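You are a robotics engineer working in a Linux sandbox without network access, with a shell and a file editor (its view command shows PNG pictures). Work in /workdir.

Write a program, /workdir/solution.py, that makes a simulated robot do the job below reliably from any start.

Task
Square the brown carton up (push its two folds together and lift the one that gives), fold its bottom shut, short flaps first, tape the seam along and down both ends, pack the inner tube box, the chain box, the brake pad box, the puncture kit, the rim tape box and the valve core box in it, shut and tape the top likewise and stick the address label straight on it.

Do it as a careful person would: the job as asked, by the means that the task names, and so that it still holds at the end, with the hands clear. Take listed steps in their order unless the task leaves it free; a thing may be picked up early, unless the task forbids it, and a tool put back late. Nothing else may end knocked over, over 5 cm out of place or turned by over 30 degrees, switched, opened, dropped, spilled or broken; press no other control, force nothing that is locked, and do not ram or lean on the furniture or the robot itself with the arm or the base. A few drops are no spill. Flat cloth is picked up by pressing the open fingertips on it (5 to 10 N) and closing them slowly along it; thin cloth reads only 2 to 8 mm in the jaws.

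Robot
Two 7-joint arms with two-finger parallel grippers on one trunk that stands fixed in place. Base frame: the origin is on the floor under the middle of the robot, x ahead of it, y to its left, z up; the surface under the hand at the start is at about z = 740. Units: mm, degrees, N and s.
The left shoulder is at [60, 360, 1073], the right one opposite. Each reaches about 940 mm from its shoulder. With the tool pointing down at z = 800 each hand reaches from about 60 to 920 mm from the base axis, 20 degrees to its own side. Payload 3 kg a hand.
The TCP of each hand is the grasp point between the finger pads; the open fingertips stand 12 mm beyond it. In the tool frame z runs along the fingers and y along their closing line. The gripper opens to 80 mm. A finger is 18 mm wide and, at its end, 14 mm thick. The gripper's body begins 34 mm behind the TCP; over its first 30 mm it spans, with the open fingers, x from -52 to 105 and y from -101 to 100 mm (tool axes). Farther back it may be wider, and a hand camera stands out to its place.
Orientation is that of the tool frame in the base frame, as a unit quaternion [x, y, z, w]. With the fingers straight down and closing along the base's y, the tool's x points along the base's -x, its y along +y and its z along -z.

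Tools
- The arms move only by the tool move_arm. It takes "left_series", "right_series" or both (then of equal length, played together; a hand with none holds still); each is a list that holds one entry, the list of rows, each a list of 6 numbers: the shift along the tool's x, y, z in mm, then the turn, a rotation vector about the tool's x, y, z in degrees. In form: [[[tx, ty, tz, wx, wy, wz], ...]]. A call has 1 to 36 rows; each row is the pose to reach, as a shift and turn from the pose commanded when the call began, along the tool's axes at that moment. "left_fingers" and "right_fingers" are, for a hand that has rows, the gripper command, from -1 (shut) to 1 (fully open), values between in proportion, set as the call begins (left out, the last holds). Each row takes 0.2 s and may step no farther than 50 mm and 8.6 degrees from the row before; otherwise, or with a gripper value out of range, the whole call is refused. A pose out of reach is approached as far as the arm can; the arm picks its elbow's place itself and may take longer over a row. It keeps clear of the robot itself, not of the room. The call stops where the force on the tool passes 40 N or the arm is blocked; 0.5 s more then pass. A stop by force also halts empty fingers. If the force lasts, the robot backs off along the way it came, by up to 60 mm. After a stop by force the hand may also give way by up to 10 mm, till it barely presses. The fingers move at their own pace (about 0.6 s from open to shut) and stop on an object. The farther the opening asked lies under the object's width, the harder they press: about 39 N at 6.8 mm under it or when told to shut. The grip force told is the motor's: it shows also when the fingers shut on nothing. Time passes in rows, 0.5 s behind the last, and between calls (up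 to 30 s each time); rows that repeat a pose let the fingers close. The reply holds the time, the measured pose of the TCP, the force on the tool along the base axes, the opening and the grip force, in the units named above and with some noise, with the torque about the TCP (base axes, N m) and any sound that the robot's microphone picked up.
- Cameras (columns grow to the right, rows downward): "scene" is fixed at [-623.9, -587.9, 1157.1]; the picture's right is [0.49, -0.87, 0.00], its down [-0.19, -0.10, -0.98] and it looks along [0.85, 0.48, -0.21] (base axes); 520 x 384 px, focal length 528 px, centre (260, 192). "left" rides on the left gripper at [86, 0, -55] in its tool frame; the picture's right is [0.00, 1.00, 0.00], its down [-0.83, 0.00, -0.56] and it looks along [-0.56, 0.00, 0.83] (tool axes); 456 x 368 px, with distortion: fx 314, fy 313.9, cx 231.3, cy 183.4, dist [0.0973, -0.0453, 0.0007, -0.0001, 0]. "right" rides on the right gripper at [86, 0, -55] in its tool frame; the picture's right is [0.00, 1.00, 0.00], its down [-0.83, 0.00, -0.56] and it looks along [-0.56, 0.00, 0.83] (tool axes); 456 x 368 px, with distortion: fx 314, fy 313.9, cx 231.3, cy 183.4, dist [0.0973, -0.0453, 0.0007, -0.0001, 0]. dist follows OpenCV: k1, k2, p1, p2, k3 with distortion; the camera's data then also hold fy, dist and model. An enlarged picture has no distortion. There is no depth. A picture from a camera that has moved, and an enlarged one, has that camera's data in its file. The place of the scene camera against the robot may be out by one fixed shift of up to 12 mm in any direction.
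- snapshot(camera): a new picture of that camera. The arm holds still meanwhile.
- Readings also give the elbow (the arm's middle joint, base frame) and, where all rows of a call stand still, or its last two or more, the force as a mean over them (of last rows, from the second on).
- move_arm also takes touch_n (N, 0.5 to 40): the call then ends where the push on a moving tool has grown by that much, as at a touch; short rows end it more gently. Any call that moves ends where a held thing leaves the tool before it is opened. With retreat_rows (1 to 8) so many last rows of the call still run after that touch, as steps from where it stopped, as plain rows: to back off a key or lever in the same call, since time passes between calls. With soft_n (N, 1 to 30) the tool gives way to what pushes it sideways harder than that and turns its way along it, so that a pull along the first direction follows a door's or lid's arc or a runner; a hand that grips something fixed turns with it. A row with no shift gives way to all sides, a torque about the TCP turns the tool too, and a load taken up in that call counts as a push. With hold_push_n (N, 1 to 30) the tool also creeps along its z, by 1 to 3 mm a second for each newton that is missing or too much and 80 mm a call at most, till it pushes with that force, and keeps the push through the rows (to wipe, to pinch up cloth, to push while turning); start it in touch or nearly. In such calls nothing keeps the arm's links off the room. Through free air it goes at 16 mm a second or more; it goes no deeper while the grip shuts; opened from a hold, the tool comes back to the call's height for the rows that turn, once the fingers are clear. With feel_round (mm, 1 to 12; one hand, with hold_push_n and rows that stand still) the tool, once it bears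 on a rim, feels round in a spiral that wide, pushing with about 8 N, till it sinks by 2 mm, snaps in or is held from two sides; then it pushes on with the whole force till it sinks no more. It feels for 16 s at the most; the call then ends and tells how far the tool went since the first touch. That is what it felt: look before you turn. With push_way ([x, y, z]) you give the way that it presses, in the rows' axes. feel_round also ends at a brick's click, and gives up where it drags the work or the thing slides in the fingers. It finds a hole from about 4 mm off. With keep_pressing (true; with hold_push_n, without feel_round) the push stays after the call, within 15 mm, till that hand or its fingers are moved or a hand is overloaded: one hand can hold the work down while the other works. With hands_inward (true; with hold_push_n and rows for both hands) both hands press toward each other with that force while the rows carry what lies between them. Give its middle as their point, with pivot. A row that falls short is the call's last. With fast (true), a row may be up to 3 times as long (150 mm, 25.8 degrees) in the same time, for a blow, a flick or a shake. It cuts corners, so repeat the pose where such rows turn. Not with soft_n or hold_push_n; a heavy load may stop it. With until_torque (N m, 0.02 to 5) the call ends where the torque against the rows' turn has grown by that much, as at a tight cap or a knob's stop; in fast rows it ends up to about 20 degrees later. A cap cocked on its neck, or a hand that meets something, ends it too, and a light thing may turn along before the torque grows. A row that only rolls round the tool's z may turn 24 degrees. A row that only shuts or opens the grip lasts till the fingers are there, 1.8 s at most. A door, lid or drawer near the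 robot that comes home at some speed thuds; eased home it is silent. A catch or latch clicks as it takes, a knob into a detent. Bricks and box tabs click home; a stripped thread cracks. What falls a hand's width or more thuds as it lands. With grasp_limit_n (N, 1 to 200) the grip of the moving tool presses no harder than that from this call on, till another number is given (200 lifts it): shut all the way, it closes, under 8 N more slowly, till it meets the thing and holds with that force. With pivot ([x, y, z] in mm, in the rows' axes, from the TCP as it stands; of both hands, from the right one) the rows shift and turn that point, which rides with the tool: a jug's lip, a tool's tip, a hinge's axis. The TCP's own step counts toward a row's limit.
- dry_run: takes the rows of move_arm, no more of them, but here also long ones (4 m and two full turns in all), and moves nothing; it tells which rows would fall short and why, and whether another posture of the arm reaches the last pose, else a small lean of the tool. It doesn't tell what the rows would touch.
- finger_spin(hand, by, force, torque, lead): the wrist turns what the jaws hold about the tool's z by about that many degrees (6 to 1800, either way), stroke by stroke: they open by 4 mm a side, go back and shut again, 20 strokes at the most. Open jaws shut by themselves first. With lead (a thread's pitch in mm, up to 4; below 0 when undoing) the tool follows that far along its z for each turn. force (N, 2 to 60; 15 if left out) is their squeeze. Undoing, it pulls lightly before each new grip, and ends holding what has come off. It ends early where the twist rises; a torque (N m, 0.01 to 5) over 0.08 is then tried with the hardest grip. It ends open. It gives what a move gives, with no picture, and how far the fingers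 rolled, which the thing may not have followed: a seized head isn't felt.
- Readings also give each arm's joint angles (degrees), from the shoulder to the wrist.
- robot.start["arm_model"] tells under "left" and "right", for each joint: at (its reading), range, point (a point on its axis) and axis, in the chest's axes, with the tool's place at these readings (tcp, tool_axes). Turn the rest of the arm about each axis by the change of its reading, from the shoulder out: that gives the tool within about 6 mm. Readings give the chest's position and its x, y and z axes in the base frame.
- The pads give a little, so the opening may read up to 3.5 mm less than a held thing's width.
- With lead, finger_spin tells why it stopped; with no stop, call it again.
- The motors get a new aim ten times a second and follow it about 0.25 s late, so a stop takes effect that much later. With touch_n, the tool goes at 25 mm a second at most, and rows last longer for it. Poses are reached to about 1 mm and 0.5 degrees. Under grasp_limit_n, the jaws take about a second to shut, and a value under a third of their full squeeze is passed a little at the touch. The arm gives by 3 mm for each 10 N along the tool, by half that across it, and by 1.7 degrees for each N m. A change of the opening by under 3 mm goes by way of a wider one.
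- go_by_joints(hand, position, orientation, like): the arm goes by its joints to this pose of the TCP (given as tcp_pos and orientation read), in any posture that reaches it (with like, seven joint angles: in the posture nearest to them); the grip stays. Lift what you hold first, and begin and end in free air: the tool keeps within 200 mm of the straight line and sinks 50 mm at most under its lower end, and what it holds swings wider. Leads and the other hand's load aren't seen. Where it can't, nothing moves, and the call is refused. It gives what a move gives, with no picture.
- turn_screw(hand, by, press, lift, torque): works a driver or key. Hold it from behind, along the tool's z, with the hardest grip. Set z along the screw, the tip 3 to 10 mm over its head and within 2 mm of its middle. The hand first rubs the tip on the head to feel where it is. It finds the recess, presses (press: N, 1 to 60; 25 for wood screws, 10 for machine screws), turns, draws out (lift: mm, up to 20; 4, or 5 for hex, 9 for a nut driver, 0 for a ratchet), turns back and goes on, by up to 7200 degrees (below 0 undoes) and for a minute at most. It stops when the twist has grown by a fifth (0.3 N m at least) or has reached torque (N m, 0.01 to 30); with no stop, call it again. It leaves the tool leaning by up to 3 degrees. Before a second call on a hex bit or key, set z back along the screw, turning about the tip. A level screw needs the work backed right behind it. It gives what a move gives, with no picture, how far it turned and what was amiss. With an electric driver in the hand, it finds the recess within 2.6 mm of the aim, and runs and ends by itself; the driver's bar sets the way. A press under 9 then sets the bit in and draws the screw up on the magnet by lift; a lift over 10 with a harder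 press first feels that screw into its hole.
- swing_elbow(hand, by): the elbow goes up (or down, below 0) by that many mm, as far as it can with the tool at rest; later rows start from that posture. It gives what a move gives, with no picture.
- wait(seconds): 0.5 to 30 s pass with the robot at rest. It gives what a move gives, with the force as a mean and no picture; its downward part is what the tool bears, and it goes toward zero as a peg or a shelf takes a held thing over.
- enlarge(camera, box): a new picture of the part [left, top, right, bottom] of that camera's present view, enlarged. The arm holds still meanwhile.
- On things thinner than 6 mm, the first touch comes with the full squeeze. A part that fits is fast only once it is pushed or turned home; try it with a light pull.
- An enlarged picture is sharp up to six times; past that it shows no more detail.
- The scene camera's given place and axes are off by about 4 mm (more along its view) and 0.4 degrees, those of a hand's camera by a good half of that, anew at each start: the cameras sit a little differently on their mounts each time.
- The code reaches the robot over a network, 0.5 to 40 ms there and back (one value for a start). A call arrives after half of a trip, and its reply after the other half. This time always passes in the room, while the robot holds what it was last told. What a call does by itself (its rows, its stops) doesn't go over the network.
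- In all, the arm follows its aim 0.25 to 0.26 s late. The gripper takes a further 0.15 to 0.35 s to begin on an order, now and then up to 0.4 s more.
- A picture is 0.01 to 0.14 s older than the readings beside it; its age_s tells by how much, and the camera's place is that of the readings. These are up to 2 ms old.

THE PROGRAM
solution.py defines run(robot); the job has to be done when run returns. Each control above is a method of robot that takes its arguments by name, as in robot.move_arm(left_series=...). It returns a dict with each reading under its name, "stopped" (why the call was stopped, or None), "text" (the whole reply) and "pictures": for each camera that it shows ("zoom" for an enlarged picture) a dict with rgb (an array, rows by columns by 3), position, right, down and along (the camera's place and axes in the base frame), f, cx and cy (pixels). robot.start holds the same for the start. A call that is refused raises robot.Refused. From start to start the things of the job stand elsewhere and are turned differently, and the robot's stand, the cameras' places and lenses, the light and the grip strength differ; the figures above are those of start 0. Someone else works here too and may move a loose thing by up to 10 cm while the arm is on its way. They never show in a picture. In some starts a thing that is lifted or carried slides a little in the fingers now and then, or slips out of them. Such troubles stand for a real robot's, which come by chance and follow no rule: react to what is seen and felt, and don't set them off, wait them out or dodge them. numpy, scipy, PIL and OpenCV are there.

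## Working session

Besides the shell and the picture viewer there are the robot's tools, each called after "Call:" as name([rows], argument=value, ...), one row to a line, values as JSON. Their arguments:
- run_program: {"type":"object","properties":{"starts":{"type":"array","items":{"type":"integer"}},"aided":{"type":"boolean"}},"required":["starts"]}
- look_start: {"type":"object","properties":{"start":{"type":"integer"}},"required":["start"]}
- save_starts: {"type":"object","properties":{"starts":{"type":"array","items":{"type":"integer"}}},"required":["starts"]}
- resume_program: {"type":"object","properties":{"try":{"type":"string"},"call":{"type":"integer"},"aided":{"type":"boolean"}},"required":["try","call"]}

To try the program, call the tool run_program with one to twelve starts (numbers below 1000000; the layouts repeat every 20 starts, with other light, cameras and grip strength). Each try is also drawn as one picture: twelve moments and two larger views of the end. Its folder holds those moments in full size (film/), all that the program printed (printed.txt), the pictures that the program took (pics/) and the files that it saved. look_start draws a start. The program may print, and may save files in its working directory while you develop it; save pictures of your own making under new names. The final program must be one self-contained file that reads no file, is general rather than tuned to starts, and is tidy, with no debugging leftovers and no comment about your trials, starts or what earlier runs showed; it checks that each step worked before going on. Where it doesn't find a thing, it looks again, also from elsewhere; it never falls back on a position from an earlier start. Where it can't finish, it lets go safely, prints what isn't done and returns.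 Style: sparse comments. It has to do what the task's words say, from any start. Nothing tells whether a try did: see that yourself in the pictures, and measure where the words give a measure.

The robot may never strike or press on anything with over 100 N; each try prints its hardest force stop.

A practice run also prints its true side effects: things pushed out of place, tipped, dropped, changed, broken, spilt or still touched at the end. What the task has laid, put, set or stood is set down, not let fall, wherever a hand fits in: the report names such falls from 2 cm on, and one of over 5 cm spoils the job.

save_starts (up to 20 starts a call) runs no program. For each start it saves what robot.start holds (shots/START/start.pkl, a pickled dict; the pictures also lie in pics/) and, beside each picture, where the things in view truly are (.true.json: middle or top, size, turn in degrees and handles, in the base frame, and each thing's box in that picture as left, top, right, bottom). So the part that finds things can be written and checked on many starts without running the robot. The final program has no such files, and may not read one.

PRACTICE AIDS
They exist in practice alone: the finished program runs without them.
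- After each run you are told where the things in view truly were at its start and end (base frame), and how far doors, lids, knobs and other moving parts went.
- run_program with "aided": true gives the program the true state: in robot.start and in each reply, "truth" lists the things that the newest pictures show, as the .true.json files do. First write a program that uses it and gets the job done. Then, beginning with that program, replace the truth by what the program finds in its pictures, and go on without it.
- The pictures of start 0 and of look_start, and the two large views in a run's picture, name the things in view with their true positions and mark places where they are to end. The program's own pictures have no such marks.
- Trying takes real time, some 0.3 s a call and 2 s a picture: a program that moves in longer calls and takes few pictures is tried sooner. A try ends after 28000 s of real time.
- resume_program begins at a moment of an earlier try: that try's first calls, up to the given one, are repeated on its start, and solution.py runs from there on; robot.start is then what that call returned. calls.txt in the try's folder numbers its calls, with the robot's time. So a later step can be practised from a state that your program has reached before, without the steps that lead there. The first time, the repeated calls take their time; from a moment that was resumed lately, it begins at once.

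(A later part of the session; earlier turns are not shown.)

```bash
cd /workdir; cat src/a_geom.py src/b_arm.py
```

```text
"""Squares, packs, tapes and labels a carton with two arms, guided by the hand cameras."""
import contextlib
import functools
import itertools

import cv2
import numpy as np
from scipy.spatial.transform import Rotation

TABLE = 740.0
HANDS = ('left', 'right')
X, Y, Z = np.eye(3)
WRIST = -207 * Z


class Failed(Exception):
    """A step did not work; the text says what went wrong."""


class Short(Failed):
    """An arm does not reach a pose."""


class Dropped(Failed):
    """A thing has slipped out of the fingers."""


# ---------------------------------------------------------------- geometry
# A pose is a pair (position, rotation matrix); angles are in degrees.

def vec(*v):
    return np.array(v, float)


def unit(v):
    return v / np.linalg.norm(v)


def sin(a):
    return np.sin(np.radians(a))


def cos(a):
    return np.cos(np.radians(a))


def wrap(a, period=360):
    return (a + period / 2) % period - period / 2


def heading(a):
    return vec(cos(a), sin(a), 0)


def bearing(v):
    return np.degrees(np.arctan2(v[1], v[0]))


def skew(a):
    return np.array([[0, -a[2], a[1]], [a[2], 0, -a[0]], [-a[1], a[0], 0]])


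def rot(axis, a):
    k = skew(axis)
    return np.eye(3) + sin(a) * k + (1 - cos(a)) * k @ k


def angle(R):
    return np.degrees(np.arccos(np.clip((np.trace(R) - 1) / 2, -1, 1)))


def frame(z, x):
    z = unit(z)
    x = unit(x - z * (x @ z))
    return np.column_stack([x, skew(z) @ x, z])


def lean(out, a):
    """Tool pointing down with its camera toward `out` and its wrist leaning that way by `a`."""
    return frame(-Z * cos(a) - out * sin(a), out * cos(a) - Z * sin(a))


def spot(x, y, yaw, z=TABLE):
    return vec(x, y, z), rot(Z, yaw)


def mul(a, b):
    return a[0] + a[1] @ b[0], a[1] @ b[1]


def inv(a):
    return -a[1].T @ a[0], a[1].T


def apply(pose, points):
    return pose[0] + np.asarray(points, float) @ pose[1].T


def shift(pose, d):
    return pose[0] + d, pose[1]


def up(pose, d):
    return shift(pose, d * Z)


def at_height(pose, z):
    return up(pose, z - pose[0][2])


def is_near(a, b, distance, turn):
    return np.linalg.norm(a[0] - b[0]) < distance and angle(a[1].T @ b[1]) < turn


def between(a, b, k, about=(0, 0, 0)):
    """The pose at the share k of the way from a to b; its point `about` goes straight."""
    turn = Rotation.from_matrix(a[1].T @ b[1]).as_rotvec()
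    return touch((1 - k) * apply(a, about) + k * apply(b, about), a[1] @ Rotation.from_rotvec(k * turn).as_matrix(), about)


def paces(a, b, step, turn):
    return int(max(np.linalg.norm(b[0] - a[0]) / step, angle(a[1].T @ b[1]) / turn) + 0.999)


def rows_between(a, b, step, turn):
    n = paces(a, b, step, turn)
    return [between(a, b, (k + 1) / n) for k in range(n)]


def eased(a, b, n=12):
    """Hand poses from a to b that start and end slowly, the wrist going straight."""
    return [between(a, b, (1 - cos(180 * (k + 1) / n)) / 2, WRIST) for k in range(n)]


def touch(p, R, at=(0, 0, 12)):
    """The pose that puts the tool's point `at` on p."""
    return p - R @ vec(*at), R


def rest(R, y0, y1, p, n):
    """The pose in which the fingertips between tool y0 and y1 lie on the plane (p, n), over p."""
    tips = np.array([(x, y, 12) for x in (-9, 9) for y in (y0, y1)]) @ R.T
    mid = tips.mean(0)
    return p - mid + n * (mid @ n - (tips @ n).min()), R


def block(xs, ys, zs):
    return np.array(list(itertools.product(xs, ys, zs)), float)


def disc(x, y, r, zs):
    return np.array([(x + r * cos(a), y + r * sin(a), z) for a in range(0, 360, 15) for z in zs])


DOWN = lean(-X, 0)


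# ---------------------------------------------------------------- arms and room

def solid(pose, xs, ys, zs, radius=0):
    """A box in the frame `pose`, widened in x and y by `radius` with round corners."""
    low, high = np.array([xs, ys, zs], float).T
    return mul(pose, ((low + high) / 2, np.eye(3))), (high - low) / 2, radius


def clearance(points, solids):
    """The least distance from the points to the solids, negative inside, 60 at most."""
    least = 60.0
    for (centre, R), half, radius in solids:
        q = np.abs((points - centre) @ R) - half
        q = q[(q < least + radius).all(1)]
        if len(q):
            flat = np.hypot(*np.maximum(q[:, :2], 0).T) + np.minimum(q[:, :2].max(1), 0) - radius
            d = np.hypot(np.maximum(flat, 0), np.maximum(q[:, 2], 0)) + np.minimum(np.maximum(flat, q[:, 2]), 0)
            least = min(least, d.min())
    return least


def crowding(points, solids, want=15):
    return max(0.0, want - clearance(points, solids)) ** 2 * 45 / want ** 2


def wire(corners, step=11):
    """Points along all lines between the corners."""
    lines = [np.linspace(a, b, int(np.linalg.norm(a - b) / step) + 2) for a, b in itertools.combinations(corners, 2)]
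    points = np.vstack(lines)
    return points[np.unique(np.round(points / step), axis=0, return_index=True)[1]]


HAND_PARTS = (np.vstack([block((-22, 22), (-101, 101), (-34,)), block((-30, 30), (-101, 101), (-64, -98))]),
              block((-52, -30), (-22, 22), (-38, -78)),
              np.vstack([block((x,), (-15, 15), (z,)) for x, z in ((89, -51), (105, -64), (70, -58), (90, -85), (30, -73))]),
              disc(0, 0, 50, (-105, -150, -200))[::2])
HAND_POINTS = np.vstack([*HAND_PARTS, *(wire(part, 14) for part in HAND_PARTS[:3])])


def hand_points(pose, gap):
    fingers = [(x, s * (gap / 2 + y), z) for s in (1, -1) for x in (-9, 0, 9)
               for y, z in ((0, 12), (14, 12), (15, 0), (19, -11), (24, -22))]
    return apply(pose, np.vstack([HAND_POINTS, fingers]))


def choose(options, troubles):
    """Of (cost, option) pairs, the total and option with the least cost plus the sum of troubles(option)."""
    best = np.inf, None
    for cost, option in sorted(options, key=lambda pair: pair[0]):
        if cost >= best[0]:
            break
        for more in troubles(option):
            cost += more
            if cost >= best[0]:
                break
        else:
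            best = cost, option
    return best


class Arm:
    """The kinematics of one arm, for many poses at once."""

    def __init__(self, start, hand):
        model, chest = start['arm_model'][hand], vec(*start['chest position'])
        self.at = vec(*model['at'])
        self.low, self.high = np.array(model['range'], float).T
        self.points = np.array(model['point']) + chest
        self.axes = np.array([unit(vec(*a)) for a in model['axis']])
        tool = np.array(model['tool_axes'], float)
        self.tool = vec(*model['tcp']) + chest, frame(tool[2], tool[0])
        self.shoulder, self.sense = self.points[0], np.sign(self.axes[0][2])

    def forward(self, q):
        R, t, points, axes = np.tile(np.eye(3), (len(q), 1, 1)), np.zeros((len(q), 3)), [], []
        for point, axis, a in zip(self.points, self.axes, (q - self.at).T):
            points.append(R @ point + t)
            axes.append(R @ axis)
            R = R @ rot(axis, a[:, None, None])
            t = points[-1] - R @ point
        return R @ self.tool[0] + t, R @ self.tool[1], np.stack(points, 1), np.stack(axes, 1)

    def leeway(self, pose):
        """The least and the most that the pose may move ahead for the wrist to be at a handy distance from the shoulder."""
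        x, y, z = apply(pose, WRIST) - self.shoulder
        return np.sqrt(np.maximum(vec(330, 770) ** 2 - y ** 2 - z ** 2, 0)) - x

    def split(self, pose):
        """The pose as the arm's bearing, a tilt from the vertical and a twist within the last joint's range."""
        z = pose[1][:, 2]
        towards = bearing(apply(pose, WRIST) - self.shoulder)
        tilt = vec(z[1], -z[0], 0) / np.sinc(np.arccos(np.clip(-z[2], -1, 1)) / np.pi)
        twist = bearing(Rotation.from_rotvec(-tilt).apply(-pose[1][:, 0]))
        middle = towards + 45 * self.sense
        return towards, tilt, middle + wrap(twist - middle)

    def descend(self, poses, seeds, aside=None, steps=22, bend=20):
        """Joint angles for the poses by the least change from the seeds, as the robot itself picks them, and their strain.

        The strain is zero with room to spare; it grows near a joint's end and where the wrist is bent by less than `bend`.
        aside: how far the elbow is to stand to the left of its highest place."""
        q = np.clip(np.array(seeds, float), self.low + 1, self.high - 1)
        goal, turn = np.array([p for p, _ in poses]), np.array([R for _, R in poses])
        for _ in range(steps):
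            p, R, points, axes = self.forward(q)
            error = np.hstack([(goal - p) / 300, Rotation.from_matrix(turn @ R.transpose(0, 2, 1)).as_rotvec()])
            J = np.concatenate([np.cross(axes, p[:, None] - points) / 300, axes], 2)
            miss = 300 * np.linalg.norm(error, axis=1)
            if aside is not None:
                left = np.cross(Z, points[:, 5] - self.shoulder)
                left /= 900 * np.linalg.norm(left, axis=1, keepdims=True)
                J = np.dstack([J, np.cross(axes, points[:, 3:4] - points) @ left[..., None] * (np.arange(7) < 3)[:, None]])
                error = np.column_stack([error, np.divide(aside, 900) - ((points[:, 3] - self.shoulder) * left).sum(1)])
            step = (J @ np.linalg.solve(J.transpose(0, 2, 1) @ J + 1e-3 * np.eye(J.shape[2]), error[..., None]))[..., 0]
            step *= 0.35 / np.maximum(np.abs(step).max(1, keepdims=True), 0.35)
            q = np.clip(q + np.degrees(step), self.low + 1, self.high - 1)
        bent = np.hypot(np.maximum(q[:, 5] * cos(q[:, 4]), 0), q[:, 5] * sin(q[:, 4])) if aside is not None else np.abs(q[:, 5])
        spare = np.column_stack([q - self.low, self.high - q, (q[:, 3] - 35) / 2, 172 - q[:, 3], 10 + (bent - bend) / 2]).min(1)
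        return q, np.maximum(10 - spare, 0) ** 2 / 3 + 8 * np.maximum(miss - 1.5, 0)

    def postures(self, poses, aside=0):
        return self.descend(poses, [(self.sense * b, 0, 0, 120, 0, 60, self.sense * (b - t)) for b, _, t in map(self.split, poses)], aside)

    def solve(self, poses):
        """Joint angles and strain for each pose, with the elbow up where that will do and else swung aside."""
        q, strain = self.postures(poses)
        for aside in (-110, 110):
            hard = np.flatnonzero(strain > 8)
            if len(hard):
                other, more = self.descend([poses[i] for i in hard], q[hard], aside)
                better = more + 8 < strain[hard]
                q[hard[better]], strain[hard[better]] = other[better], more[better] + 8
        return q, strain

    def follow(self, q, poses):
        """The worst strain on the way through the poses, for each of the postures q at the first one."""
        worst = np.zeros(len(q))
        for a, b in zip(poses, poses[1:]):
            for pose in rows_between(a, b, 40, 7):
                before, (q, strain) = q, self.descend([pose] * len(q), q, steps=4, bend=10)
                # A shoulder that has to swing round fast pulls the hand off its path.
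                worst = np.maximum(worst, strain + np.maximum(np.abs(q - before)[:, 0] - 9, 0) ** 2 / 2)
        return worst

    def strain(self, poses):
        return self.solve(poses)[1]


class Robot:
    """Moves the hands along poses in the base frame and takes pictures."""

    def __init__(self, robot):
        self.robot, self.reply = robot, robot.start
        self.arm = {h: Arm(robot.start, h) for h in HANDS}
        self.aim = {h: self.pose(h) for h in HANDS}
        self.above = TABLE + 130
        self.stuck = set()

    def pose(self, hand):
        return vec(*self.reply[hand + '_tcp_pos']), Rotation.from_quat(self.reply[hand + '_orientation']).as_matrix()

    def force(self, hand):
        return vec(*self.reply[hand + '_ft_force'])

    def gap(self, hand):
        return self.reply[hand + '_finger_gap']

    def heard(self, sound):
        return any(sound in line for line in self.reply['text'].splitlines() if line.startswith('heard'))

    def series(self, hand, poses):
        local = [mul(inv(self.aim[hand]), pose) for pose in poses]
        return [[np.r_[p, Rotation.from_matrix(R).as_rotvec(degrees=True)].tolist() for p, R in local]]

    def settle(self, hand):
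        """Takes the hand's aim from where it stands, allowing for how the arm gives under load."""
        (p, R), force = self.pose(hand), self.force(hand)
        self.aim[hand] = p - R @ (R.T @ force * (0.15, 0.15, 0.3)) * (np.linalg.norm(force) > 2), R

    def move(self, left=None, right=None, gaps=None, step=40, turn=7.5, hold=0, **options):
        """Moves the hands together through a pose or a list of poses.

        gaps: the opening of both moving hands, or a dict by hand."""
        ways = {h: w if isinstance(w, list) else [w] for h, w in zip(HANDS, (left, right)) if w is not None}
        if not isinstance(gaps, dict):
            gaps = {} if gaps is None else dict.fromkeys(ways, gaps)
        ways = {h: [self.aim[h]] + ways.get(h, [self.aim[h]]) for h in {**ways, **gaps}}
        rows = {h: [] for h in ways}
        for i in range(max(map(len, ways.values())) - 1):
            legs = {h: (w[min(i, len(w) - 1)], w[min(i + 1, len(w) - 1)]) for h, w in ways.items()}
            n = max(paces(a, b, step, turn) for a, b in legs.values()) or int(i == 0)
            for h, (a, b) in legs.items():
                rows[h] += [between(a, b, (k + 1) / n) for k in range(n)]
        rows = {h: r + r[-1:] * hold for h, r in rows.items()}
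        while any(rows.values()):
            n = min([k for h, r in rows.items() for k, (_, R) in enumerate(r) if angle(self.aim[h][1].T @ R) > 170] + [36])
            call = {h + '_fingers': float(np.clip(gap / 40 - 1, -1, 1)) for h, gap in gaps.items()}
            for h, r in rows.items():
                call[h + '_series'] = self.series(h, r[:n])
                self.aim[h], rows[h] = r[:n][-1], r[n:]
            self.reply = self.robot.move_arm(**call, **options)
            short = [h for h in rows if np.linalg.norm(self.pose(h)[0] - self.aim[h][0]) > 14
                     or angle(self.pose(h)[1].T @ self.aim[h][1]) > 6]
            if self.reply['stopped'] or short:
                for h in HANDS if self.reply['stopped'] else short:
                    self.settle(h)
                if not self.reply['stopped']:
                    self.stuck.update(short)
                    raise Short(f'the {short[0]} hand fell short of a pose')
                if 'touch_n' in options and 'left the tool' not in self.reply['stopped']:
                    return
                self.check()

    def check(self):
        if self.reply['stopped']:
            raise (Dropped if 'left the tool' in self.reply['stopped'] else Failed)(self.reply['stopped'])

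    def go(self, hand, pose, seed=None):
        """Goes to a pose by the joints, into the posture that the arm's model picks or the one nearest to a seed."""
        q = (self.arm[hand].solve([pose]) if seed is None else self.arm[hand].descend([pose], [seed]))[0][0]
        try:
            self.reply = self.robot.go_by_joints(hand=hand, position=pose[0].tolist(), like=q.tolist(),
                                                 orientation=Rotation.from_matrix(pose[1]).as_quat().tolist())
        except self.robot.Refused as refusal:
            raise Short(str(refusal))
        self.settle(hand)
        self.stuck.discard(hand)
        self.check()

    def unwind(self, hand):
        """Undoes the twist that an upper arm gathers over many moves."""
        if abs(self.reply[hand + '_joint angles'][2]) > 20:
            with contextlib.suppress(Short):
                self.go(hand, self.aim[hand])

    def lifted(self, pose, more=0):
        return up(pose, max(0, self.above + more - hand_points(pose, 80)[:, 2].min()))

    def prepare(self, hand, poses):
        """Swings the elbow beforehand, in free air, if the arm would come near its limits on the way through the poses."""
        arm, over = self.arm[hand], self.lifted(self.aim[hand], 30)
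        asides = vec(0, -50, 50, -100, 100, -160, 160)
        present = arm.follow([self.reply[hand + '_joint angles']], [self.aim[hand], *poses])[0] + 50 * (hand in self.stuck)
        if present > 5:
            q = arm.postures([over] * len(asides), asides)[0]
            costs = arm.follow(q, [over, *poses]) + np.abs(asides) / 50 + 3
            if costs.min() < present:
                with contextlib.suppress(Short):
                    self.move(**{hand: over})
                    self.go(hand, over, q[costs.argmin()])

    def routes(self, goals):
        """By hand, poses on the way to its goal that keep every part of it over the level `above`."""
        ways = {}
        for hand, goal in goals.items():
            ends = [np.r_[pose[0], tilt, twist] for pose in (self.aim[hand], goal) for _, tilt, twist in [self.arm[hand].split(pose)]]
            ways[hand] = [self.lifted((v[:3], Rotation.from_rotvec(v[3:6]).as_matrix() @ rot(Z, v[6]) @ DOWN))
                          for v in np.linspace(*ends, 4)]
        if len(ways) == 2 and max(angle(way[0][1].T @ way[-1][1]) for way in ways.values()) > 20:
            # The hands turn only while they are well apart.
            apart = [(apply(a, -70 * Z) - apply(b, -70 * Z)) * (1, 1, 0) for a, b in zip(*ways.values())]
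            push = [unit(d) * max(0, 320 - np.linalg.norm(d)) / 2 for d in apart]
            ways = {hand: [way[0], *(shift(pose, side * d) for pose, d in zip(way, push)), way[-1]]
                    for (hand, way), side in zip(ways.items(), (1, -1))}
        for k in range(1, len(ways[hand]) - 1):
            least, most = np.array([self.arm[hand].leeway(way[k]) for hand, way in ways.items()]).T
            ahead = max(least.max(), min(0, most.min()))
            for way in ways.values():
                way[k] = shift(way[k], ahead * X)
        return ways

    def travel(self, left=None, right=None, gaps=None, then=None):
        """Moves the hands through free air: up, across and down.

        then: by hand, poses that have to be reached afterwards."""
        goals = {hand: goal for hand, goal in zip(HANDS, (left, right)) if goal is not None}
        for hand in goals:
            self.settle(hand)
        if any(np.hypot(*(goal[0] - self.aim[hand][0])[:2]) > 25 or angle(self.aim[hand][1].T @ goal[1]) > 10
               for hand, goal in goals.items()):
            ways = self.routes(goals)
            try:
                self.move(**ways, gaps=gaps, step=48, turn=8.4)
            except Short:
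                for hand, way in ways.items():
                    self.go(hand, up(way[-2], 60), self.arm[hand].solve(way[-1:])[0][0])
                self.move(**{hand: way[-1] for hand, way in ways.items()}, gaps=gaps)
            gaps = None
        for hand, poses in (then or {}).items():
            self.prepare(hand, [goals[hand], *poses])
        if gaps is not None or any(np.linalg.norm(goal[0] - self.aim[hand][0]) > 0.5 for hand, goal in goals.items()):
            self.move(**goals, gaps=gaps)

    def look(self, hand):
        picture = self.robot.snapshot(camera=hand)['pictures'][hand]
        other = HANDS[hand == 'left']
        tool, gap = self.pose(other), self.gap(other)
        hidden = [apply(tool, part * 1.1) for part in (*HAND_PARTS, block((-12, 12), (-gap / 2 - 20, gap / 2 + 20), (-34, 14)))]
        return View(picture, self.pose(hand), self.gap(hand), hidden)
```

```bash
cd /workdir; cat src/c_vision.py src/d_things.py
```

```text
# ---------------------------------------------------------------- vision

CAMERA_AT = vec(86, 0, -55)
CAMERA_ALONG = unit(vec(-0.5614, 0, 0.8275))
MAT_TINT = vec(-0.12, -0.11)
CARD_TINT = vec(0.31, -0.18)


def camera_pose(target, side, tilt, distance):
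    """The hand pose that looks at `target` from the direction `side`, `tilt` off the vertical."""
    along = -Z * cos(tilt) - side * sin(tilt)
    down = Z * -sin(tilt) + side * cos(tilt)
    world = np.column_stack([np.cross(-down, along), -down, along])
    R = world @ np.column_stack([Y, np.cross(CAMERA_ALONG, Y), CAMERA_ALONG]).T
    return target - along * distance - R @ CAMERA_AT, R


def ramp(v, low, high):
    return np.clip((v - low) / (high - low), 0, 1).astype(np.float32)


def fill(shape, outlines):
    mask = np.zeros(shape, np.uint8)
    for points in outlines:
        points = np.round(np.clip(points, -2e4, 2e4) * 16).astype(np.int32)
        cv2.fillConvexPoly(mask, cv2.convexHull(points), 1, shift=4)
    return mask


def sample(image, uv, border=0.0):
    uv = np.clip(uv, -9999, 9999).astype(np.float32)
    return cv2.remap(image, uv[..., 0], uv[..., 1], cv2.INTER_LINEAR,
                     borderMode=cv2.BORDER_CONSTANT, borderValue=border)


class View:
    """A picture without distortion, with its colours taken relative to the bench mat."""

    def __init__(self, picture, tool, gap, hidden=()):
        self.K = np.array([[picture['f'], 0, picture['cx']],
                           [0, picture.get('fy', picture['f']), picture['cy']], [0, 0, 1]])
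        self.eye = vec(*picture['position'])
        self.axes = np.column_stack([picture['right'], picture['down'], picture['along']])
        dist = vec(*picture.get('dist', [0] * 5))
        self.rgb = cv2.undistort(np.ascontiguousarray(picture['rgb']), self.K, dist)
        self.shape = self.rgb.shape[:2]
        fingers = [apply(tool, block((-14, 13), (s * (gap / 2 - 2), s * (gap / 2 + 24)), (-34, 14)))
                   for s in (1, -1)]
        inside = cv2.undistort(np.full(self.shape, 255, np.uint8), self.K, dist) > 250
        self.valid = (inside & (self.mask(fingers + list(hidden)) == 0)).astype(np.float32)

        log = np.log(cv2.GaussianBlur(self.rgb.astype(np.float32), (0, 0), 0.7) + 6)
        tint = log[..., [0, 2]] - log[..., 1:2]
        light = log.mean(2)
        grey = self.mask([apply(tool, block((-4, 8), (s * (gap / 2 + 4), s * (gap / 2 + 12)), (-25, 6)))
                          for s in (1, -1)])
        mat = np.median(tint[grey > 0], 0) + MAT_TINT
        for radius in (0.09, 0.07, 0.05, 0.05):
            is_mat = (np.linalg.norm(tint - mat, axis=2) < radius) & (self.valid > 0)
            if is_mat.sum() > 2000:
                mat = np.median(tint[is_mat], 0)
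        tint[np.median(self.rgb, 2) > 247] = mat - MAT_TINT
        self.red, self.blue = np.moveaxis((tint - mat).astype(np.float32), 2, 0)
        light -= np.median(light[is_mat] if is_mat.any() else light)
        weight = is_mat.astype(np.float32)
        self.light = light - cv2.blur(light * weight, (91, 91)) / (cv2.blur(weight, (91, 91)) + 0.02)

    def project(self, points):
        q = (points - self.eye) @ self.axes
        return q[..., :2] / np.maximum(q[..., 2:], 5) * self.K.diagonal()[:2] + self.K[:2, 2]

    def mask(self, parts):
        return fill(self.shape, [self.project(p) for p in parts
                                 if ((p - self.eye) @ self.axes[:, 2]).min() > 5])

    def onto(self, points, z):
        """Where the rays through these points meet the level z."""
        d = points - self.eye
        return self.eye + d * (z - self.eye[2]) / np.minimum(d[..., 2:], -1)

    def values(self, image, points):
        """The image's values at those of the points that are in sight."""
        uv = self.project(np.asarray(points, float))[None]
        return sample(image, uv)[sample(self.valid, uv) > 0.99]

    def hues(self):
        r, b = self.red, self.blue
        return {'blue': ramp(b - r, 0.1, 0.25) * ramp(b, 0.1, 0.2),
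                'red': ramp(r + b, 0.3, 0.45) * ramp(r - b, 0.15, 0.3),
                'green': ramp(-r, 0.05, 0.12) * ramp(-b, 0.03, 0.08),
                'yellow': ramp(-b - r, 0.1, 0.25) * ramp(r, 0.05, 0.12)}

    def card(self):
        along = (self.red * CARD_TINT[0] + self.blue * CARD_TINT[1]) / (CARD_TINT @ CARD_TINT)
        across = np.abs(self.red * CARD_TINT[1] - self.blue * CARD_TINT[0]) / np.linalg.norm(CARD_TINT)
        return ramp(along, 0.25, 0.8) * ramp(across / np.maximum(along, 1), 0.22, 0.14)

    def thing(self):
        return np.maximum(ramp(np.hypot(self.red, self.blue), 0.05, 0.13), ramp(self.light, 0.25, 0.4))

    def grey(self):
        return ramp(np.hypot(self.red + MAT_TINT[0], self.blue + MAT_TINT[1]), 0.13, 0.07)

    def white(self):
        return self.grey * ramp(self.light, 0.15, 0.4)


def search(view, score, model, guess, yaws, radius, ring=14, count=1):
    """The best places (contrast, x, y, yaw) for the outline of model((x, y, yaw)) near a guess."""
    parts = model((*guess, yaws[0]))
    z = np.mean([p[:, 2].mean() for p in parts])
    extent = min(np.linalg.norm(view.onto(np.vstack(parts), z)[:, :2] - guess, axis=1).max(), 500)
    step = np.clip(extent / 25, 3.5, 8)
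    half = int((extent + 2 * ring) / step)
    n = half + int(radius / step)
    a, b = np.meshgrid(*[np.arange(-n, n + 1) * step] * 2)
    uv = view.project(np.dstack([a + guess[0], b + guess[1], np.full_like(a, z)]))
    plan = sample((score - 0.5) * view.valid, uv)
    kernel = cv2.getStructuringElement(cv2.MORPH_ELLIPSE, (2 * round(ring / step) + 1,) * 2)
    maps = []
    for yaw in yaws:
        outlines = [(view.onto(p, z)[:, :2] - guess) / step + half for p in model((*guess, yaw))]
        inner = fill((2 * half + 1,) * 2, outlines).astype(np.float32)
        outer = cv2.dilate(inner, kernel) - inner
        maps.append(cv2.matchTemplate(plan, inner / inner.sum() - outer / outer.sum(), cv2.TM_CCORR))
    best, which = np.max(maps, 0), np.argmax(maps, 0)
    found = []
    for _ in range(count):
        i, j = np.unravel_index(best.argmax(), best.shape)
        found.append((best[i, j], guess[0] + (j - n + half) * step, guess[1] + (i - n + half) * step,
                      yaws[which[i, j]]))
        best[max(i - 11, 0):i + 12, max(j - 11, 0):j + 12] = -1
    return found


def outline_points(view, parts):
    """Points on the outline of convex parts, as (corner, next corner, share, pixel, outward normal)."""
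    uv = view.project(np.vstack(parts))
    first, second, share, start = [], [], [], 0
    for part in parts:
        hull = start + cv2.convexHull(uv[start:start + len(part)].astype(np.float32), returnPoints=False).ravel()
        for a, b in zip(hull, np.roll(hull, -1)):
            n = int(min(np.linalg.norm(uv[b] - uv[a]) / 4 + 0.3, 150))
            first += [a] * n
            second += [b] * n
            share += [(k + 0.5) / n for k in range(n)]
        start += len(part)
    first, second, share = np.array(first, int), np.array(second, int), np.array(share)[:, None]
    edge = uv[second] - uv[first]
    normal = edge[:, ::-1] * (1, -1) / np.linalg.norm(edge, axis=1, keepdims=True)
    pixel = uv[first] + share * edge
    covered = view.mask(parts).astype(np.float32)
    keep = np.ones(len(pixel), bool)
    for d in (-3, 2, 5) if len(pixel) else ():
        probe = (pixel + d * normal)[None]
        keep &= (sample(view.valid, probe)[0] > 0.99) & ((d < 0) | (sample(covered, probe)[0] < 0.5))
    return first[keep], second[keep], share[keep], pixel[keep], normal[keep]


def fit(sights, guess, spread, reaches=(14, 10, 7, 5, 4, 3, 3)):
    """Moves the outline of model(p) onto the score's edges, for each (view, score, model) in sights.

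    Returns p and the share of the visible outline that lies on an edge.
    The outline may swell evenly, by blur and, from close by, by an error in the camera's place."""
    p, swell = np.array(guess, float), 0
    distance = min(np.linalg.norm(view.eye - model(p)[0].mean(0)) for view, _, model in sights)
    prior = 1 / np.square([*spread, max(0.7, (300 / distance) ** 2 / 2)])
    nudges = np.diag(np.minimum(spread, 5) / 5)
    for reach in reaches:
        offsets = np.arange(-reach - 2.75, reach + 3, 0.5)
        where = offsets[6:-5] - 0.25
        shapes, J, gaps, strength = {}, [], [], []
        for view, score, model in sights:
            if model not in shapes:
                shapes[model] = model(p), np.array([np.vstack(model(p + e)) for e in nudges])
            parts, nudged = shapes[model]
            first, second, share, pixel, normal = outline_points(view, parts)
            if not len(pixel):
                continue
            line = pixel[:, None] + (offsets[:, None] + swell) * normal[:, None]
            total = np.pad(np.cumsum(sample(score, line), 1), ((0, 0), (1, 0)))
            drop = (2 * total[:, 6:-6] - total[:, :-12] - total[:, 12:]) / 6
            drop *= sample(view.valid, line)[:, 11:] > 0.99
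            k = np.argmax(drop * (1 - 0.35 * (where / reach) ** 2), 1)
            gaps.append(where[k])
            strength.append(drop[np.arange(len(k)), k])
            moved = (view.project(nudged) - view.project(np.vstack(parts))) / nudges.diagonal()[:, None, None]
            J.append(((moved[:, first] * (1 - share) + moved[:, second] * share) * normal).sum(2).T)
        if not J:
            return p, 0.0
        gaps, strength = np.concatenate(gaps), np.concatenate(strength)
        J = np.column_stack([np.vstack(J), np.ones(len(gaps))])
        move, pull = np.zeros(len(prior)), prior * np.append(guess - p, 0.7 - swell)
        for scale in (reach, reach / 2, reach / 3):
            w = 0.2 * ramp(strength, 0.2, 0.5) / (1 + ((gaps - J @ move) / scale) ** 2) ** 2
            move = np.linalg.solve(J.T @ (J * w[:, None]) + np.diag(prior), J.T @ (w * gaps) + pull)
        p, swell = p + move[:-1], swell + move[-1]
    return p, np.sum((np.abs(gaps - J @ move) < 2.5) & (strength > 0.3)) / max(len(gaps), 25)


def find(views, scorer, model, yaws, near=None, radius=330, ring=14, count=1):
    """Candidates (merit, (x, y, yaw)) for a rigid thing, near a place or anywhere in the views."""
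    sights = [(view, scorer(view), model) for view in views]
    rough = []
    for view, score, _ in sights:
        guess = view.onto(view.eye + view.axes[:, 2], TABLE)[:2] if near is None else vec(*near[:2])
        rough += [(*hit, view, score) for hit in search(view, score, model, guess, yaws, radius, ring, count)]
    found = []
    for _, x, y, _, view, score in sorted(rough, key=lambda hit: -hit[0])[:2 * count + 1]:
        contrast, *p = search(view, score, model, vec(x, y), yaws, 30, ring)[0]
        p, share = fit(sights, p, (15, 15, 10), (8, 6, 4, 3, 3))
        found.append((share * min(1, contrast / 0.55), p))
    return sorted(found, key=lambda hit: -hit[0])


# ---------------------------------------------------------------- the things of the job

GOODS = {  # size (long, wide, high) and hue, in the order of packing
    'puncture kit': ((75, 40, 22), 'green'),
    'rim tape box': ((50, 50, 24), 'yellow'),
    'valve core box': ((50, 34, 24), None),
    'brake pad box': ((78, 36, 30), 'red'),
    'inner tube box': ((115, 50, 42), 'blue'),
    'chain box': ((95, 55, 28), None),
}
LABEL_Z = TABLE + 75
GUN_Z = TABLE + 30
RIM_BOTTOM_UP, RIM_UPRIGHT = 177, 101
HINGE = {'long': (Y, 75, 0, 76, 3.5), 'short': (X, 110, -4, 72, 1)}  # outward, offset, drop, length, face


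def rigid(*parts, z=TABLE):
    return lambda p: [apply(spot(*p[:3], z), part) for part in parts]


# The flat carton's origin is the middle of its lower long wall; x runs toward the top flaps.
flat_model = rigid(np.vstack([block((-127, 127), (-259,), (4, 12)), block((-127, 127), (-42,), (12,))]),
                   block((-127, 127), (-108, 108), (0, 3.5)),
                   np.vstack([block((-122, 122), (108,), (3, 7)), block((-122, 122), (-40,), (12,))]))
# The gun's origin is its roller; only the red handle and hub are modelled.
GUN_RED = block((-294, -163), (19.5, 41), (-13, 13)), disc(-105, 57, 37, (24,))
gun_model = rigid(*GUN_RED, z=GUN_Z)
LABEL = block((-57, 57), (-38, 38), (0,))
leaflet_model = rigid(np.vstack([block((0,), (-210, 210), (0,)), block((80,), (-210, 210), (110,))]))


def box_model(size):
    return rigid(block((-size[0] / 2, size[0] / 2), (-size[1] / 2, size[1] / 2), (0, size[2])))


def box_score(hue):
    def score(view):
        other = [v for name, v in view.hues.items() if name != hue] + [view.card * (hue not in ('yellow', 'red'))]
        return view.thing * (1 - cv2.medianBlur(np.max(other, 0), 5))
    return score


def red_score(view):
    return view.hues['red']


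def flap_frame(kind, side, rim, a):
    """Hinge point, outward, along the flap and out of its outer face, for a flap folded inward by a."""
    axis, offset, drop = HINGE[kind][:3]
    out = side * axis
    return out * offset + (rim + drop) * Z, out, Z * cos(a) - out * sin(a), out * cos(a) + Z * sin(a)


FLAPS = (('short', 1), ('short', -1), ('long', 1), ('long', -1))


def carton_model(rim):
    """The standing carton for p = (x, y, yaw, shear, the four angles of its upper FLAPS); x runs along the seam."""
    def model(p):
        parts = [block((-113.5, 113.5), (-78.5, 78.5), (1, rim - 1))]
        for (kind, side), a in zip(FLAPS, p[4:]):
            hinge, out, along, face = flap_frame(kind, side, rim, a)
            half = 108 if kind == 'long' else 73
            parts.append(hinge + block((-half, half), (0, HINGE[kind][3]), (0, 3.5)) @ [skew(Z) @ out, along, face])
        shear = np.array([[1, 0, 0], [sin(p[3]), 1, 0], [0, 0, 1]])
        return [apply(spot(*p[:3]), part @ shear) for part in parts]
    return model


def tube_model(p):
    """The squared carton lying on its long wall, for p = (x, y, yaw, shear)."""
    ends = [(s * 113.5 + z * sin(p[3]), z * cos(p[3])) for s in (1, -1) for z in (0, 157)]
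    return [apply(spot(*p[:3]), [(x, y, z) for x in (-125, 125) for y, z in ends])]


def find_box(views, name, free, near=None, tumbled=False):
    """A box on the bench as (x, y, yaw, long, wide, high), among the places that `free` accepts, or None."""
    (a, b, c), hue = GOODS[name]
    best = 0.6, None
    for bias, size in ((1, (a, b, c)), (0.93, (a, c, b)), (0.87, (b, c, a)))[:3 if tumbled else 1]:
        model = box_model(size)
        for merit, p in find(views, box_score(hue), model, np.arange(0, 180, 12.), near, 330 if near is None else 240, 9, 3):
            if hue:
                inside = [(v.hues[hue], v.mask(model(p)) * v.valid > 0) for v in views]
                merit *= 0.72 + 0.28 * ramp(max(h[m].sum() / max(m.sum(), 300) for h, m in inside), 0, 0.3)
            if merit * bias > best[0] and free(p):
                best = merit * bias, vec(*p, *size)
    return best[1]


def find_flat(views, near=None):
    """The place of the flat carton; the slit between its upper flaps tells the two ends apart."""
    merit, p = find(views, lambda v: v.card, flat_model, np.arange(0, 180, 6.), near)[0]
    turned = vec(*apply(spot(*p), (0, -150, 0))[:2], p[2] - 180)

    def slit(q):
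        lines = [[v.values(v.light, apply(spot(*q), block((-110, -90, -70, 70, 90, 110), (y,), (12,))))
                  for y in range(-47, -32)] for v in views]
        return min([np.ptp([np.mean(s) for s in line]) * -1 for line in lines if min(map(len, line)) > 2] + [0])
    p, share = fit([(v, v.card, flat_model) for v in views], min(p, turned, key=slit), (9, 9, 5), (6, 4, 3))
    return p if min(merit, share) > 0.45 else None


def find_sheared(views, model, near):
    """The place and shear at which the model of a carton with yielding corners matches best."""
    merit = 0
    for shear in (0, 12, -12, 24, -24):
        more, q = find(views, lambda v: v.card, lambda q: model((*q, shear)), near[2] + np.arange(-24, 25, 6.), near, 130)[0]
        if more > merit + 0.1 or not shear:
            merit, p = more, vec(*q, shear)
        if merit > 0.7:
            break
    return p


def find_tube(views, near):
    """The place and shear of the squared carton lying on its side, or None."""
    p, share = fit([(v, v.card, tube_model) for v in views], find_sheared(views, tube_model, near), (15, 15, 10, 15))
    return p if share > 0.5 else None


def find_carton(views, rim, near, flaps):
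    """The standing carton's p for carton_model, or None; a flap that does not show keeps its given angle."""
    model = carton_model(rim)
    p = vec(*find_sheared(views, lambda q: model((*q, *flaps)), near), *flaps)
    sights = [(v, v.card, model) for v in views]
    gains = [(v, (v.card - 0.5) * v.valid) for v in views]

    def cover(q):
        return sum(gain[v.mask(model(q)) > 0].sum() for v, gain in gains)

    def refine(q):
        for _ in range(2):
            for k, expected in enumerate(flaps, 4):
                trials = [np.r_[q[:k], a, q[k + 1:]] for a in (expected, *range(-90, 91, 9))]
                q = max(trials, key=lambda trial: cover(trial) - 3 * abs(trial[k] - expected))
            q, share = fit(sights, q, (15, 15, 10, 4, 10, 10, 10, 10), (10, 7, 5, 4, 3, 3))
        return q, share
    guesses = [p] if np.linalg.norm(p[:2] - near[:2]) < 8 else [p, vec(*near, 0, *flaps)]
    p, share = max(map(refine, guesses), key=lambda pair: cover(pair[0]))
    return p if share > 0.5 else None


def find_gun(views, near=None):
    merit, p = find(views, red_score, gun_model, np.arange(-180, 180, 6.), near, 400 if near is None else 260)[0]
    return p if merit > 0.5 else None


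def handle_edge(view, tool):
    """A point, in the tool's frame, on the upper edge of the held gun's handle; its width tells its distance."""
    points, middle = [], int(view.K[0, 2])
    for row in range(170, 231, 5):
        red = view.hues['red'][row] > 0.5
        a, b = middle - np.argmin(red[middle::-1]), middle + np.argmin(red[middle:])
        ray = view.axes @ np.linalg.solve(view.K, ((a + b) / 2, row, 1))
        points.append(view.eye + ray * view.K[0, 0] * 22 / max(b - a - 1, 1))
    return apply(inv(tool), np.median(points, 0))


def find_label(views, near=None, z=LABEL_Z):
    radius = 330 if near is None else 100
    merit, p = find(views, lambda v: v.white, rigid(LABEL, z=z), np.arange(-90, 90, 8.), near, radius, count=2)[0]
    return vec(*p[:2], wrap(p[2], 180)) if merit > 0.6 else None


def find_leaflet(views, near):
    """The place of the foot of the slanting leaflet behind the work, or None."""
    hits = [search(v, (v.thing + v.grey) / 2, leaflet_model, near, np.arange(-25, 26, 5.), 200, 25)[0] for v in views]
    fits = [fit([(v, v.thing, leaflet_model) for v in views], (x, y, yaw + turn), (40, 60, 10), (24, 18, 12, 8, 5))
            for contrast, x, y, yaw in sorted(hits)[-3:] for turn in (-7, 0, 7) if contrast > 0.15]
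    p, share = max(fits, key=lambda pair: pair[1], default=(None, 0))
    return p if share > 0.3 else None


def find_edge(views):
    """How far ahead the bench begins."""
    xs, begins = np.arange(100., 600, 2), []
    for view in views:
        mat = (1 - view.thing) * view.valid
        for y in view.eye[1] + np.arange(-150, 151, 30):
            line = sample(mat, view.project(block(xs, (y,), (TABLE,)))[None])[0] > 0.7
            runs = np.flatnonzero(np.convolve(line, np.ones(8), 'valid') == 8)
            begins += list(xs[runs[:1]])
    return np.percentile(begins, 20)


def tape_contrast(views, carton, rim):
    """How much more orange than the card the middle is, at the worst place on the seam and the two ends."""
    def contrast(view, xs, zs):
        parts = [view.values(view.red - view.blue, apply(carton, block(xs, ys, zs)))
                 for ys in ((7, 10), (-7, -10), (-50, -42, 42, 50))]
        plus, minus, card = (np.median(part) if len(part) else np.inf for part in parts)
        return min(plus, minus) - card if max(plus, minus) < np.inf else 0
    tops = [max(contrast(view, (x - 4, x, x + 4), (rim + 3.5,)) for view in views) for x in range(-90, 91, 30)]
    ends = [contrast(view, (side * 113.5,), rim - vec(25, 28, 31)) for view, side in zip(views, (1, -1))]
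    return min(tops + ends)
```

```bash
cd /workdir; cat src/e_poses.py src/z_run.py dev/b.py
```

```text
# ---------------------------------------------------------------- hand poses in the carton's frame
# side is 1 for the left hand and -1 for the right one; press is how far the aim lies inside the card.

CREASE = -110 * Y  # the edge on which the carton stays while it is opened
OPENING = [(a, np.interp(a, (35, 60, 80, 100, 130), (0, 17, 28, 35, 42)), np.interp(a, (8, 20, 60, 90), (7, 3.5, 2, 1)))
           for a in (4, 6, 8, 11, 14, 17, *range(20, 131, 5), 134)]
LOWERING = [(140, 36, 1), (130, 30, 1), (120, 23, 1), (110, 15, 1), (101, 8, 1)]
TUBE_STANDING = vec(0, 78.5, 126.5), rot(Z, -90) @ rot(Y, 90)
TUBE_GRIP, END_GRIP = 104, 100
GUN_PITCH = 8  # slanting pads hold the handle over a greater length
GUN_GRIP = vec(-168, 33, 1), lean(-X, GUN_PITCH)
GUN_WEIGHT, GUN_MIDDLE = 4.2 * Z, vec(52, 19, 0)
PARKED = {'left': (vec(430, 400, 1080), DOWN), 'right': (vec(430, -400, 1080), DOWN)}
LABEL_GRIP_SEED = -34, 8, 2, 161, 80, 56, -31
PACKING = {  # place of the box's underside, roll and pitch there, pitch and offset of the grasp
    'puncture kit': ((-52, -32, 8), 18, 8, -4, 24),
    'rim tape box': ((-56, 36, 8), 22, 16, 18, -12),
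    'valve core box': ((49, 39, 8), 20, 16, 18, -12),
    'brake pad box': ((50, -31, 8), 18, 8, 2, 25),
    'inner tube box': ((3, 0, 4), 0, 8, 8, 0),
    'chain box': ((3, 0, 46), 0, 4, 4, 0),
}


def on_flat(side, press):
    return rest(lean(side * Y, 5), -40, 40, vec(0, side * 110 - 75, 8 - press), Z)


def on_fold(side, x, twist, opening, tip, press, dz=0):
    """On a fold of the flat carton, opened by `opening`, its lower long wall tipped up by `tip`."""
    if side > 0:
        p = CREASE + (x, 220 * cos(tip) + 3.5 * sin(min(opening, 90)) - press, 2.5 + 220 * sin(tip) + dz)
        return touch(p, lean(Y, np.clip(opening - tip - 48, 0, 70)), (-9, 0, 12))
    p = CREASE + (x, press - 150 * cos(opening - tip), 4.4 + 150 * sin(opening - tip) + dz)
    twist *= np.interp(opening, (25, 60), (1, 0))
    return touch(p, rot(X, 9 + tip) @ rot(Z, twist) @ DOWN, (-9 * np.clip(twist / 5, -1, 1), -40, 12))


def underside(opening, tip):
    """Points on the two lower walls of the opening carton."""
    folds = 220 * vec(0, cos(tip), sin(tip)), 150 * vec(0, -cos(opening - tip), sin(opening - tip))
    return np.array([CREASE + x * X + k * fold for x in np.linspace(-127, 127, 12) for k in np.linspace(0, 1, 10) for fold in folds])


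def sliding(flat, tube, opening):
    """The carton's frame while it is opened and slides on its crease to the place `tube`."""
    return between(flat, tube, np.interp(opening, (10, 50, 130), (0, 0.12, 1)), CREASE)


def on_tube(side, press, rolls):
    return touch(vec(0, side * (113.5 - press), TUBE_GRIP), rot(Y, rolls[side < 0]) @ lean(side * Y, 48), (-9, 0, 12))


def on_end(side, press, height, tilt):
    edge = -9 if tilt < 90 else 9
    return touch(vec(side * (113.5 - press), 0, height - edge), lean(side * X, tilt), (edge, 0, 12))


def on_short(side, rim, a, off=0, away=0):
    """One finger on the outer face of a short flap that is folded inward by a."""
    hinge, out, along, face = flap_frame('short', side, rim, a)
    tilt = np.interp(a, (130, 170), (15, 5))
    R = frame(-Z * cos(tilt) - out * sin(tilt), Y)
    if a < 0:
        return touch(hinge + 72 * along + (1 + off) * face + away * out, R, (0, -side * 58, -10))
    p = hinge + np.interp(a, (0, 30, 110, 150), (50, 42, 42, 33)) * along + (1 + off) * face + away * out
    return rest(R, -side * 40, -side * 54, p, face)


def on_long(side, rim, a, off=0, away=0):
    """Both fingers on the outer face of a long flap that is folded inward by a; the right hand leans to make room."""
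    hinge, out, along, face = flap_frame('long', side, rim, a)
    tilt = 12 if side > 0 else np.interp(a, (0, 60), (28, 42))
    if a < -tilt:
        return touch(hinge + 76 * along + (3.5 + off) * face + away * out, lean(out, tilt), (-9, 0, -18))
    return rest(lean(out, tilt), -30, 30, hinge + 45 * along + (3.5 + off) * face + away * out, face)


def in_flap(side, kind, a, off=0):
    """Both fingers on the inner face of a top flap that is bent outward by a."""
    hinge, out, along, face = flap_frame(kind, side, RIM_UPRIGHT, -a)
    return rest(lean(out, np.interp(a, (0, 40), (27, 15))), -27, 27, hinge + (HINGE[kind][3] - 20) * along - off * face, -face)


def on_shorts(dz):
    return rest(lean(Y, 8), -40, 40, vec(0, 48, RIM_UPRIGHT - 0.5 + dz), Z)


def on_seam(rim, dz):
    return touch(vec(-60, 0, rim + 3.5 + dz), lean(X, 0))


def beside_seam(rim, dz):
    return rest(lean(Y, 45), -30, 30, vec(20, 58, rim + 3.5 + dz), Z)


def taping(rim, x, z, tilt, grip=GUN_GRIP):
    """The hand that holds the gun's roller at x along the seam and z over the rim, its handle tilted ahead."""
    ahead, behind = X * sin(tilt) - Z * cos(tilt), X * cos(tilt) + Z * sin(tilt)
    return mul((vec(x, 0, rim + z), np.column_stack([ahead, behind, np.cross(ahead, behind)])), grip)


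def on_label(p, slant, curl=52):
    """The fingers at the label's free end, coming from its right side at a slant, the end bent up by `curl`."""
    closing, along = vec(sin(curl), 0, cos(curl)), vec(-cos(curl), 0, sin(curl))
    return touch(vec(*p), frame(Y * cos(slant) - along * sin(slant), Y + along))


def box_grasp(name, size):
    pitch, offset = PACKING[name][3:]
    offset = np.clip(offset, 12 - size[0] / 2, size[0] / 2 - 12)
    return touch(vec(0, offset, size[2] / 2 - 12), lean(Y, -pitch))


def box_release(name, size):
    """The hand that sets a box down in the carton, tilted so that the hand's body stays over the opening."""
    (x, y, z), roll, pitch = PACKING[name][:3]
    grasp = box_grasp(name, size)
    R = rot(Y, -roll * np.sign(x)) @ lean(Y, -pitch) @ grasp[1].T
    return mul((vec(x, y, z + np.abs(R[2]) @ (size[1], size[0], size[2]) / 2), R), grasp)


def flipping(start, end, k):
    """The carton's pose and the hands' tilt when the share k of the turn from bottom up to upright is done."""
    level = between(start, end, k)
    R = level[1] @ rot(X, 180 * k)
    return (level[0] + 190 * Z - R[:, 2] * END_GRIP, R), np.interp(k, (0, 0.35, 0.7, 1), (54, 90, 90, 116))


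def both(pose, *cases):
    """The poses of the left and of the right hand for each case."""
    return [[pose(side, *case) for case in cases] for side in (1, -1)]


def joined(*works):
    return [sum(poses, []) for poses in zip(*works)]


def carried(hands, *cartons):
    return [[mul(carton, pose) for carton in cartons for pose in poses] for poses in hands]


class Roller:
    """Guides the tape gun's roller over the carton by feel. Places and forces are (x, z), as in `taping`."""

    def __init__(self, bot, carton, rim, droop):
        self.bot, self.carton, self.rim = bot, carton, rim
        self.grip = GUN_GRIP[0], lean(-X, GUN_PITCH + droop)
        self.at, self.tilt, self.push, self.normal, self.feeds = vec(0, 0), 0, vec(0, 0), 0, False
        self.width, self.pried = bot.gap('right'), 0

    def go(self, x, z, tilt, step=6, turn=7.5):
        bot, self.at, self.tilt = self.bot, vec(x, z), tilt
        bot.move(right=mul(self.carton, taping(self.rim, x, z, tilt, self.grip)), step=step, turn=turn, hold=1)
        self.feeds |= bot.heard('rip')
        self.pried = bot.gap('right') - self.width
        axes = mul(bot.pose('right'), inv(self.grip))[1]
        ahead = (bot.force('right') + GUN_WEIGHT) @ axes[:, 0]
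        # Across the handle, the torque tells the force better than the force reading does.
        torque = 1000 * vec(*bot.reply['right_torque']) + np.cross(axes @ GUN_MIDDLE, GUN_WEIGHT)
        behind = (GUN_GRIP[0][1] * ahead - torque @ axes[:, 2]) / GUN_GRIP[0][0]
        self.push = (axes @ (ahead, behind, 0) @ self.carton[1])[::2]

    def advance(self, length, want, tilt=None, **pace):
        """One step along the surface, pressing more or less so that the push nears `want`."""
        out = vec(cos(self.normal), sin(self.normal))
        give = 0.3 + cos(self.normal - self.tilt) ** 2
        if self.feeds and self.pried > 0.6 and self.normal != 90:
            want = min(want, 4)
        back = (self.push @ out - want) * give
        if self.push @ out > 2:
            back = max(back, 5 * (self.pried - 1.3))
        self.go(*self.at + length * vec(-out[1], out[0]) + np.clip(back, -3, 6) * out, self.tilt if tilt is None else tilt, **pace)
        if self.pried > 5:
            raise Failed('the roller is caught')

    def presses(self, force, pried):
        """Whether the roller pushes that hard, or as hard as the grip allows."""
        return self.push @ heading(self.normal)[:2] > force or self.pried > pried

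    def follow(self, normals, length, want, until):
        """Rolls on over a surface whose normal lies between the two angles."""
        for _ in range(20):
            if until(*self.at):
                return
            turn = wrap(bearing(self.push) + 8 - self.normal) if np.linalg.norm(self.push) > 1.5 else 30
            self.normal = np.clip(self.normal + np.clip(turn, -40, 30), *normals)
            self.advance(length, want)
        raise Failed('the roller does not follow the carton')


def run(robot):
    job = Job(robot)
    steps = job.steps()
    for done, (name, step) in enumerate(steps):
        try:
            job.attempt(name, step)
        except Failed as trouble:
            print(f'Stopped, because {trouble}. Not done:', '; '.join(name for name, _ in steps[done:]))
            return
    print('The carton is packed, taped and labelled.')
"""b.py [final] [last=N] [v=N] [from=TRY:STEP] [x=file]"""
import sys,glob,base64,pickle
o=dict((a.split('=')+[''])[:2] for a in sys.argv[1:])
src=''.join(open(f).read() for f in sorted(glob.glob('/workdir/src/[a-z]_*.py')))
if 'final' not in o:
    res=''
    if 'from' in o:
        t,i=o['from'].split(':'); d=glob.glob('/workdir/runs/%s*'%t); assert len(d)==1,d
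        raw=open('%s/ck%02d.pkl'%(d[0],int(i)),'rb').read(); res=base64.b64encode(raw).decode(); print('try',d[0].split('/')[-1],'call',pickle.loads(raw)['n'])
    src+='\nRESUME=%r\nLAST=%s\nVERBOSE=%s\n'%(res,o.get('last',99),o.get('v',1))+open('/workdir/dev/wrap.py').read()
    if 'x' in o: src+=open(o['x']).read()
open('/workdir/solution.py','w').write(src); compile(src,'s','exec')
```

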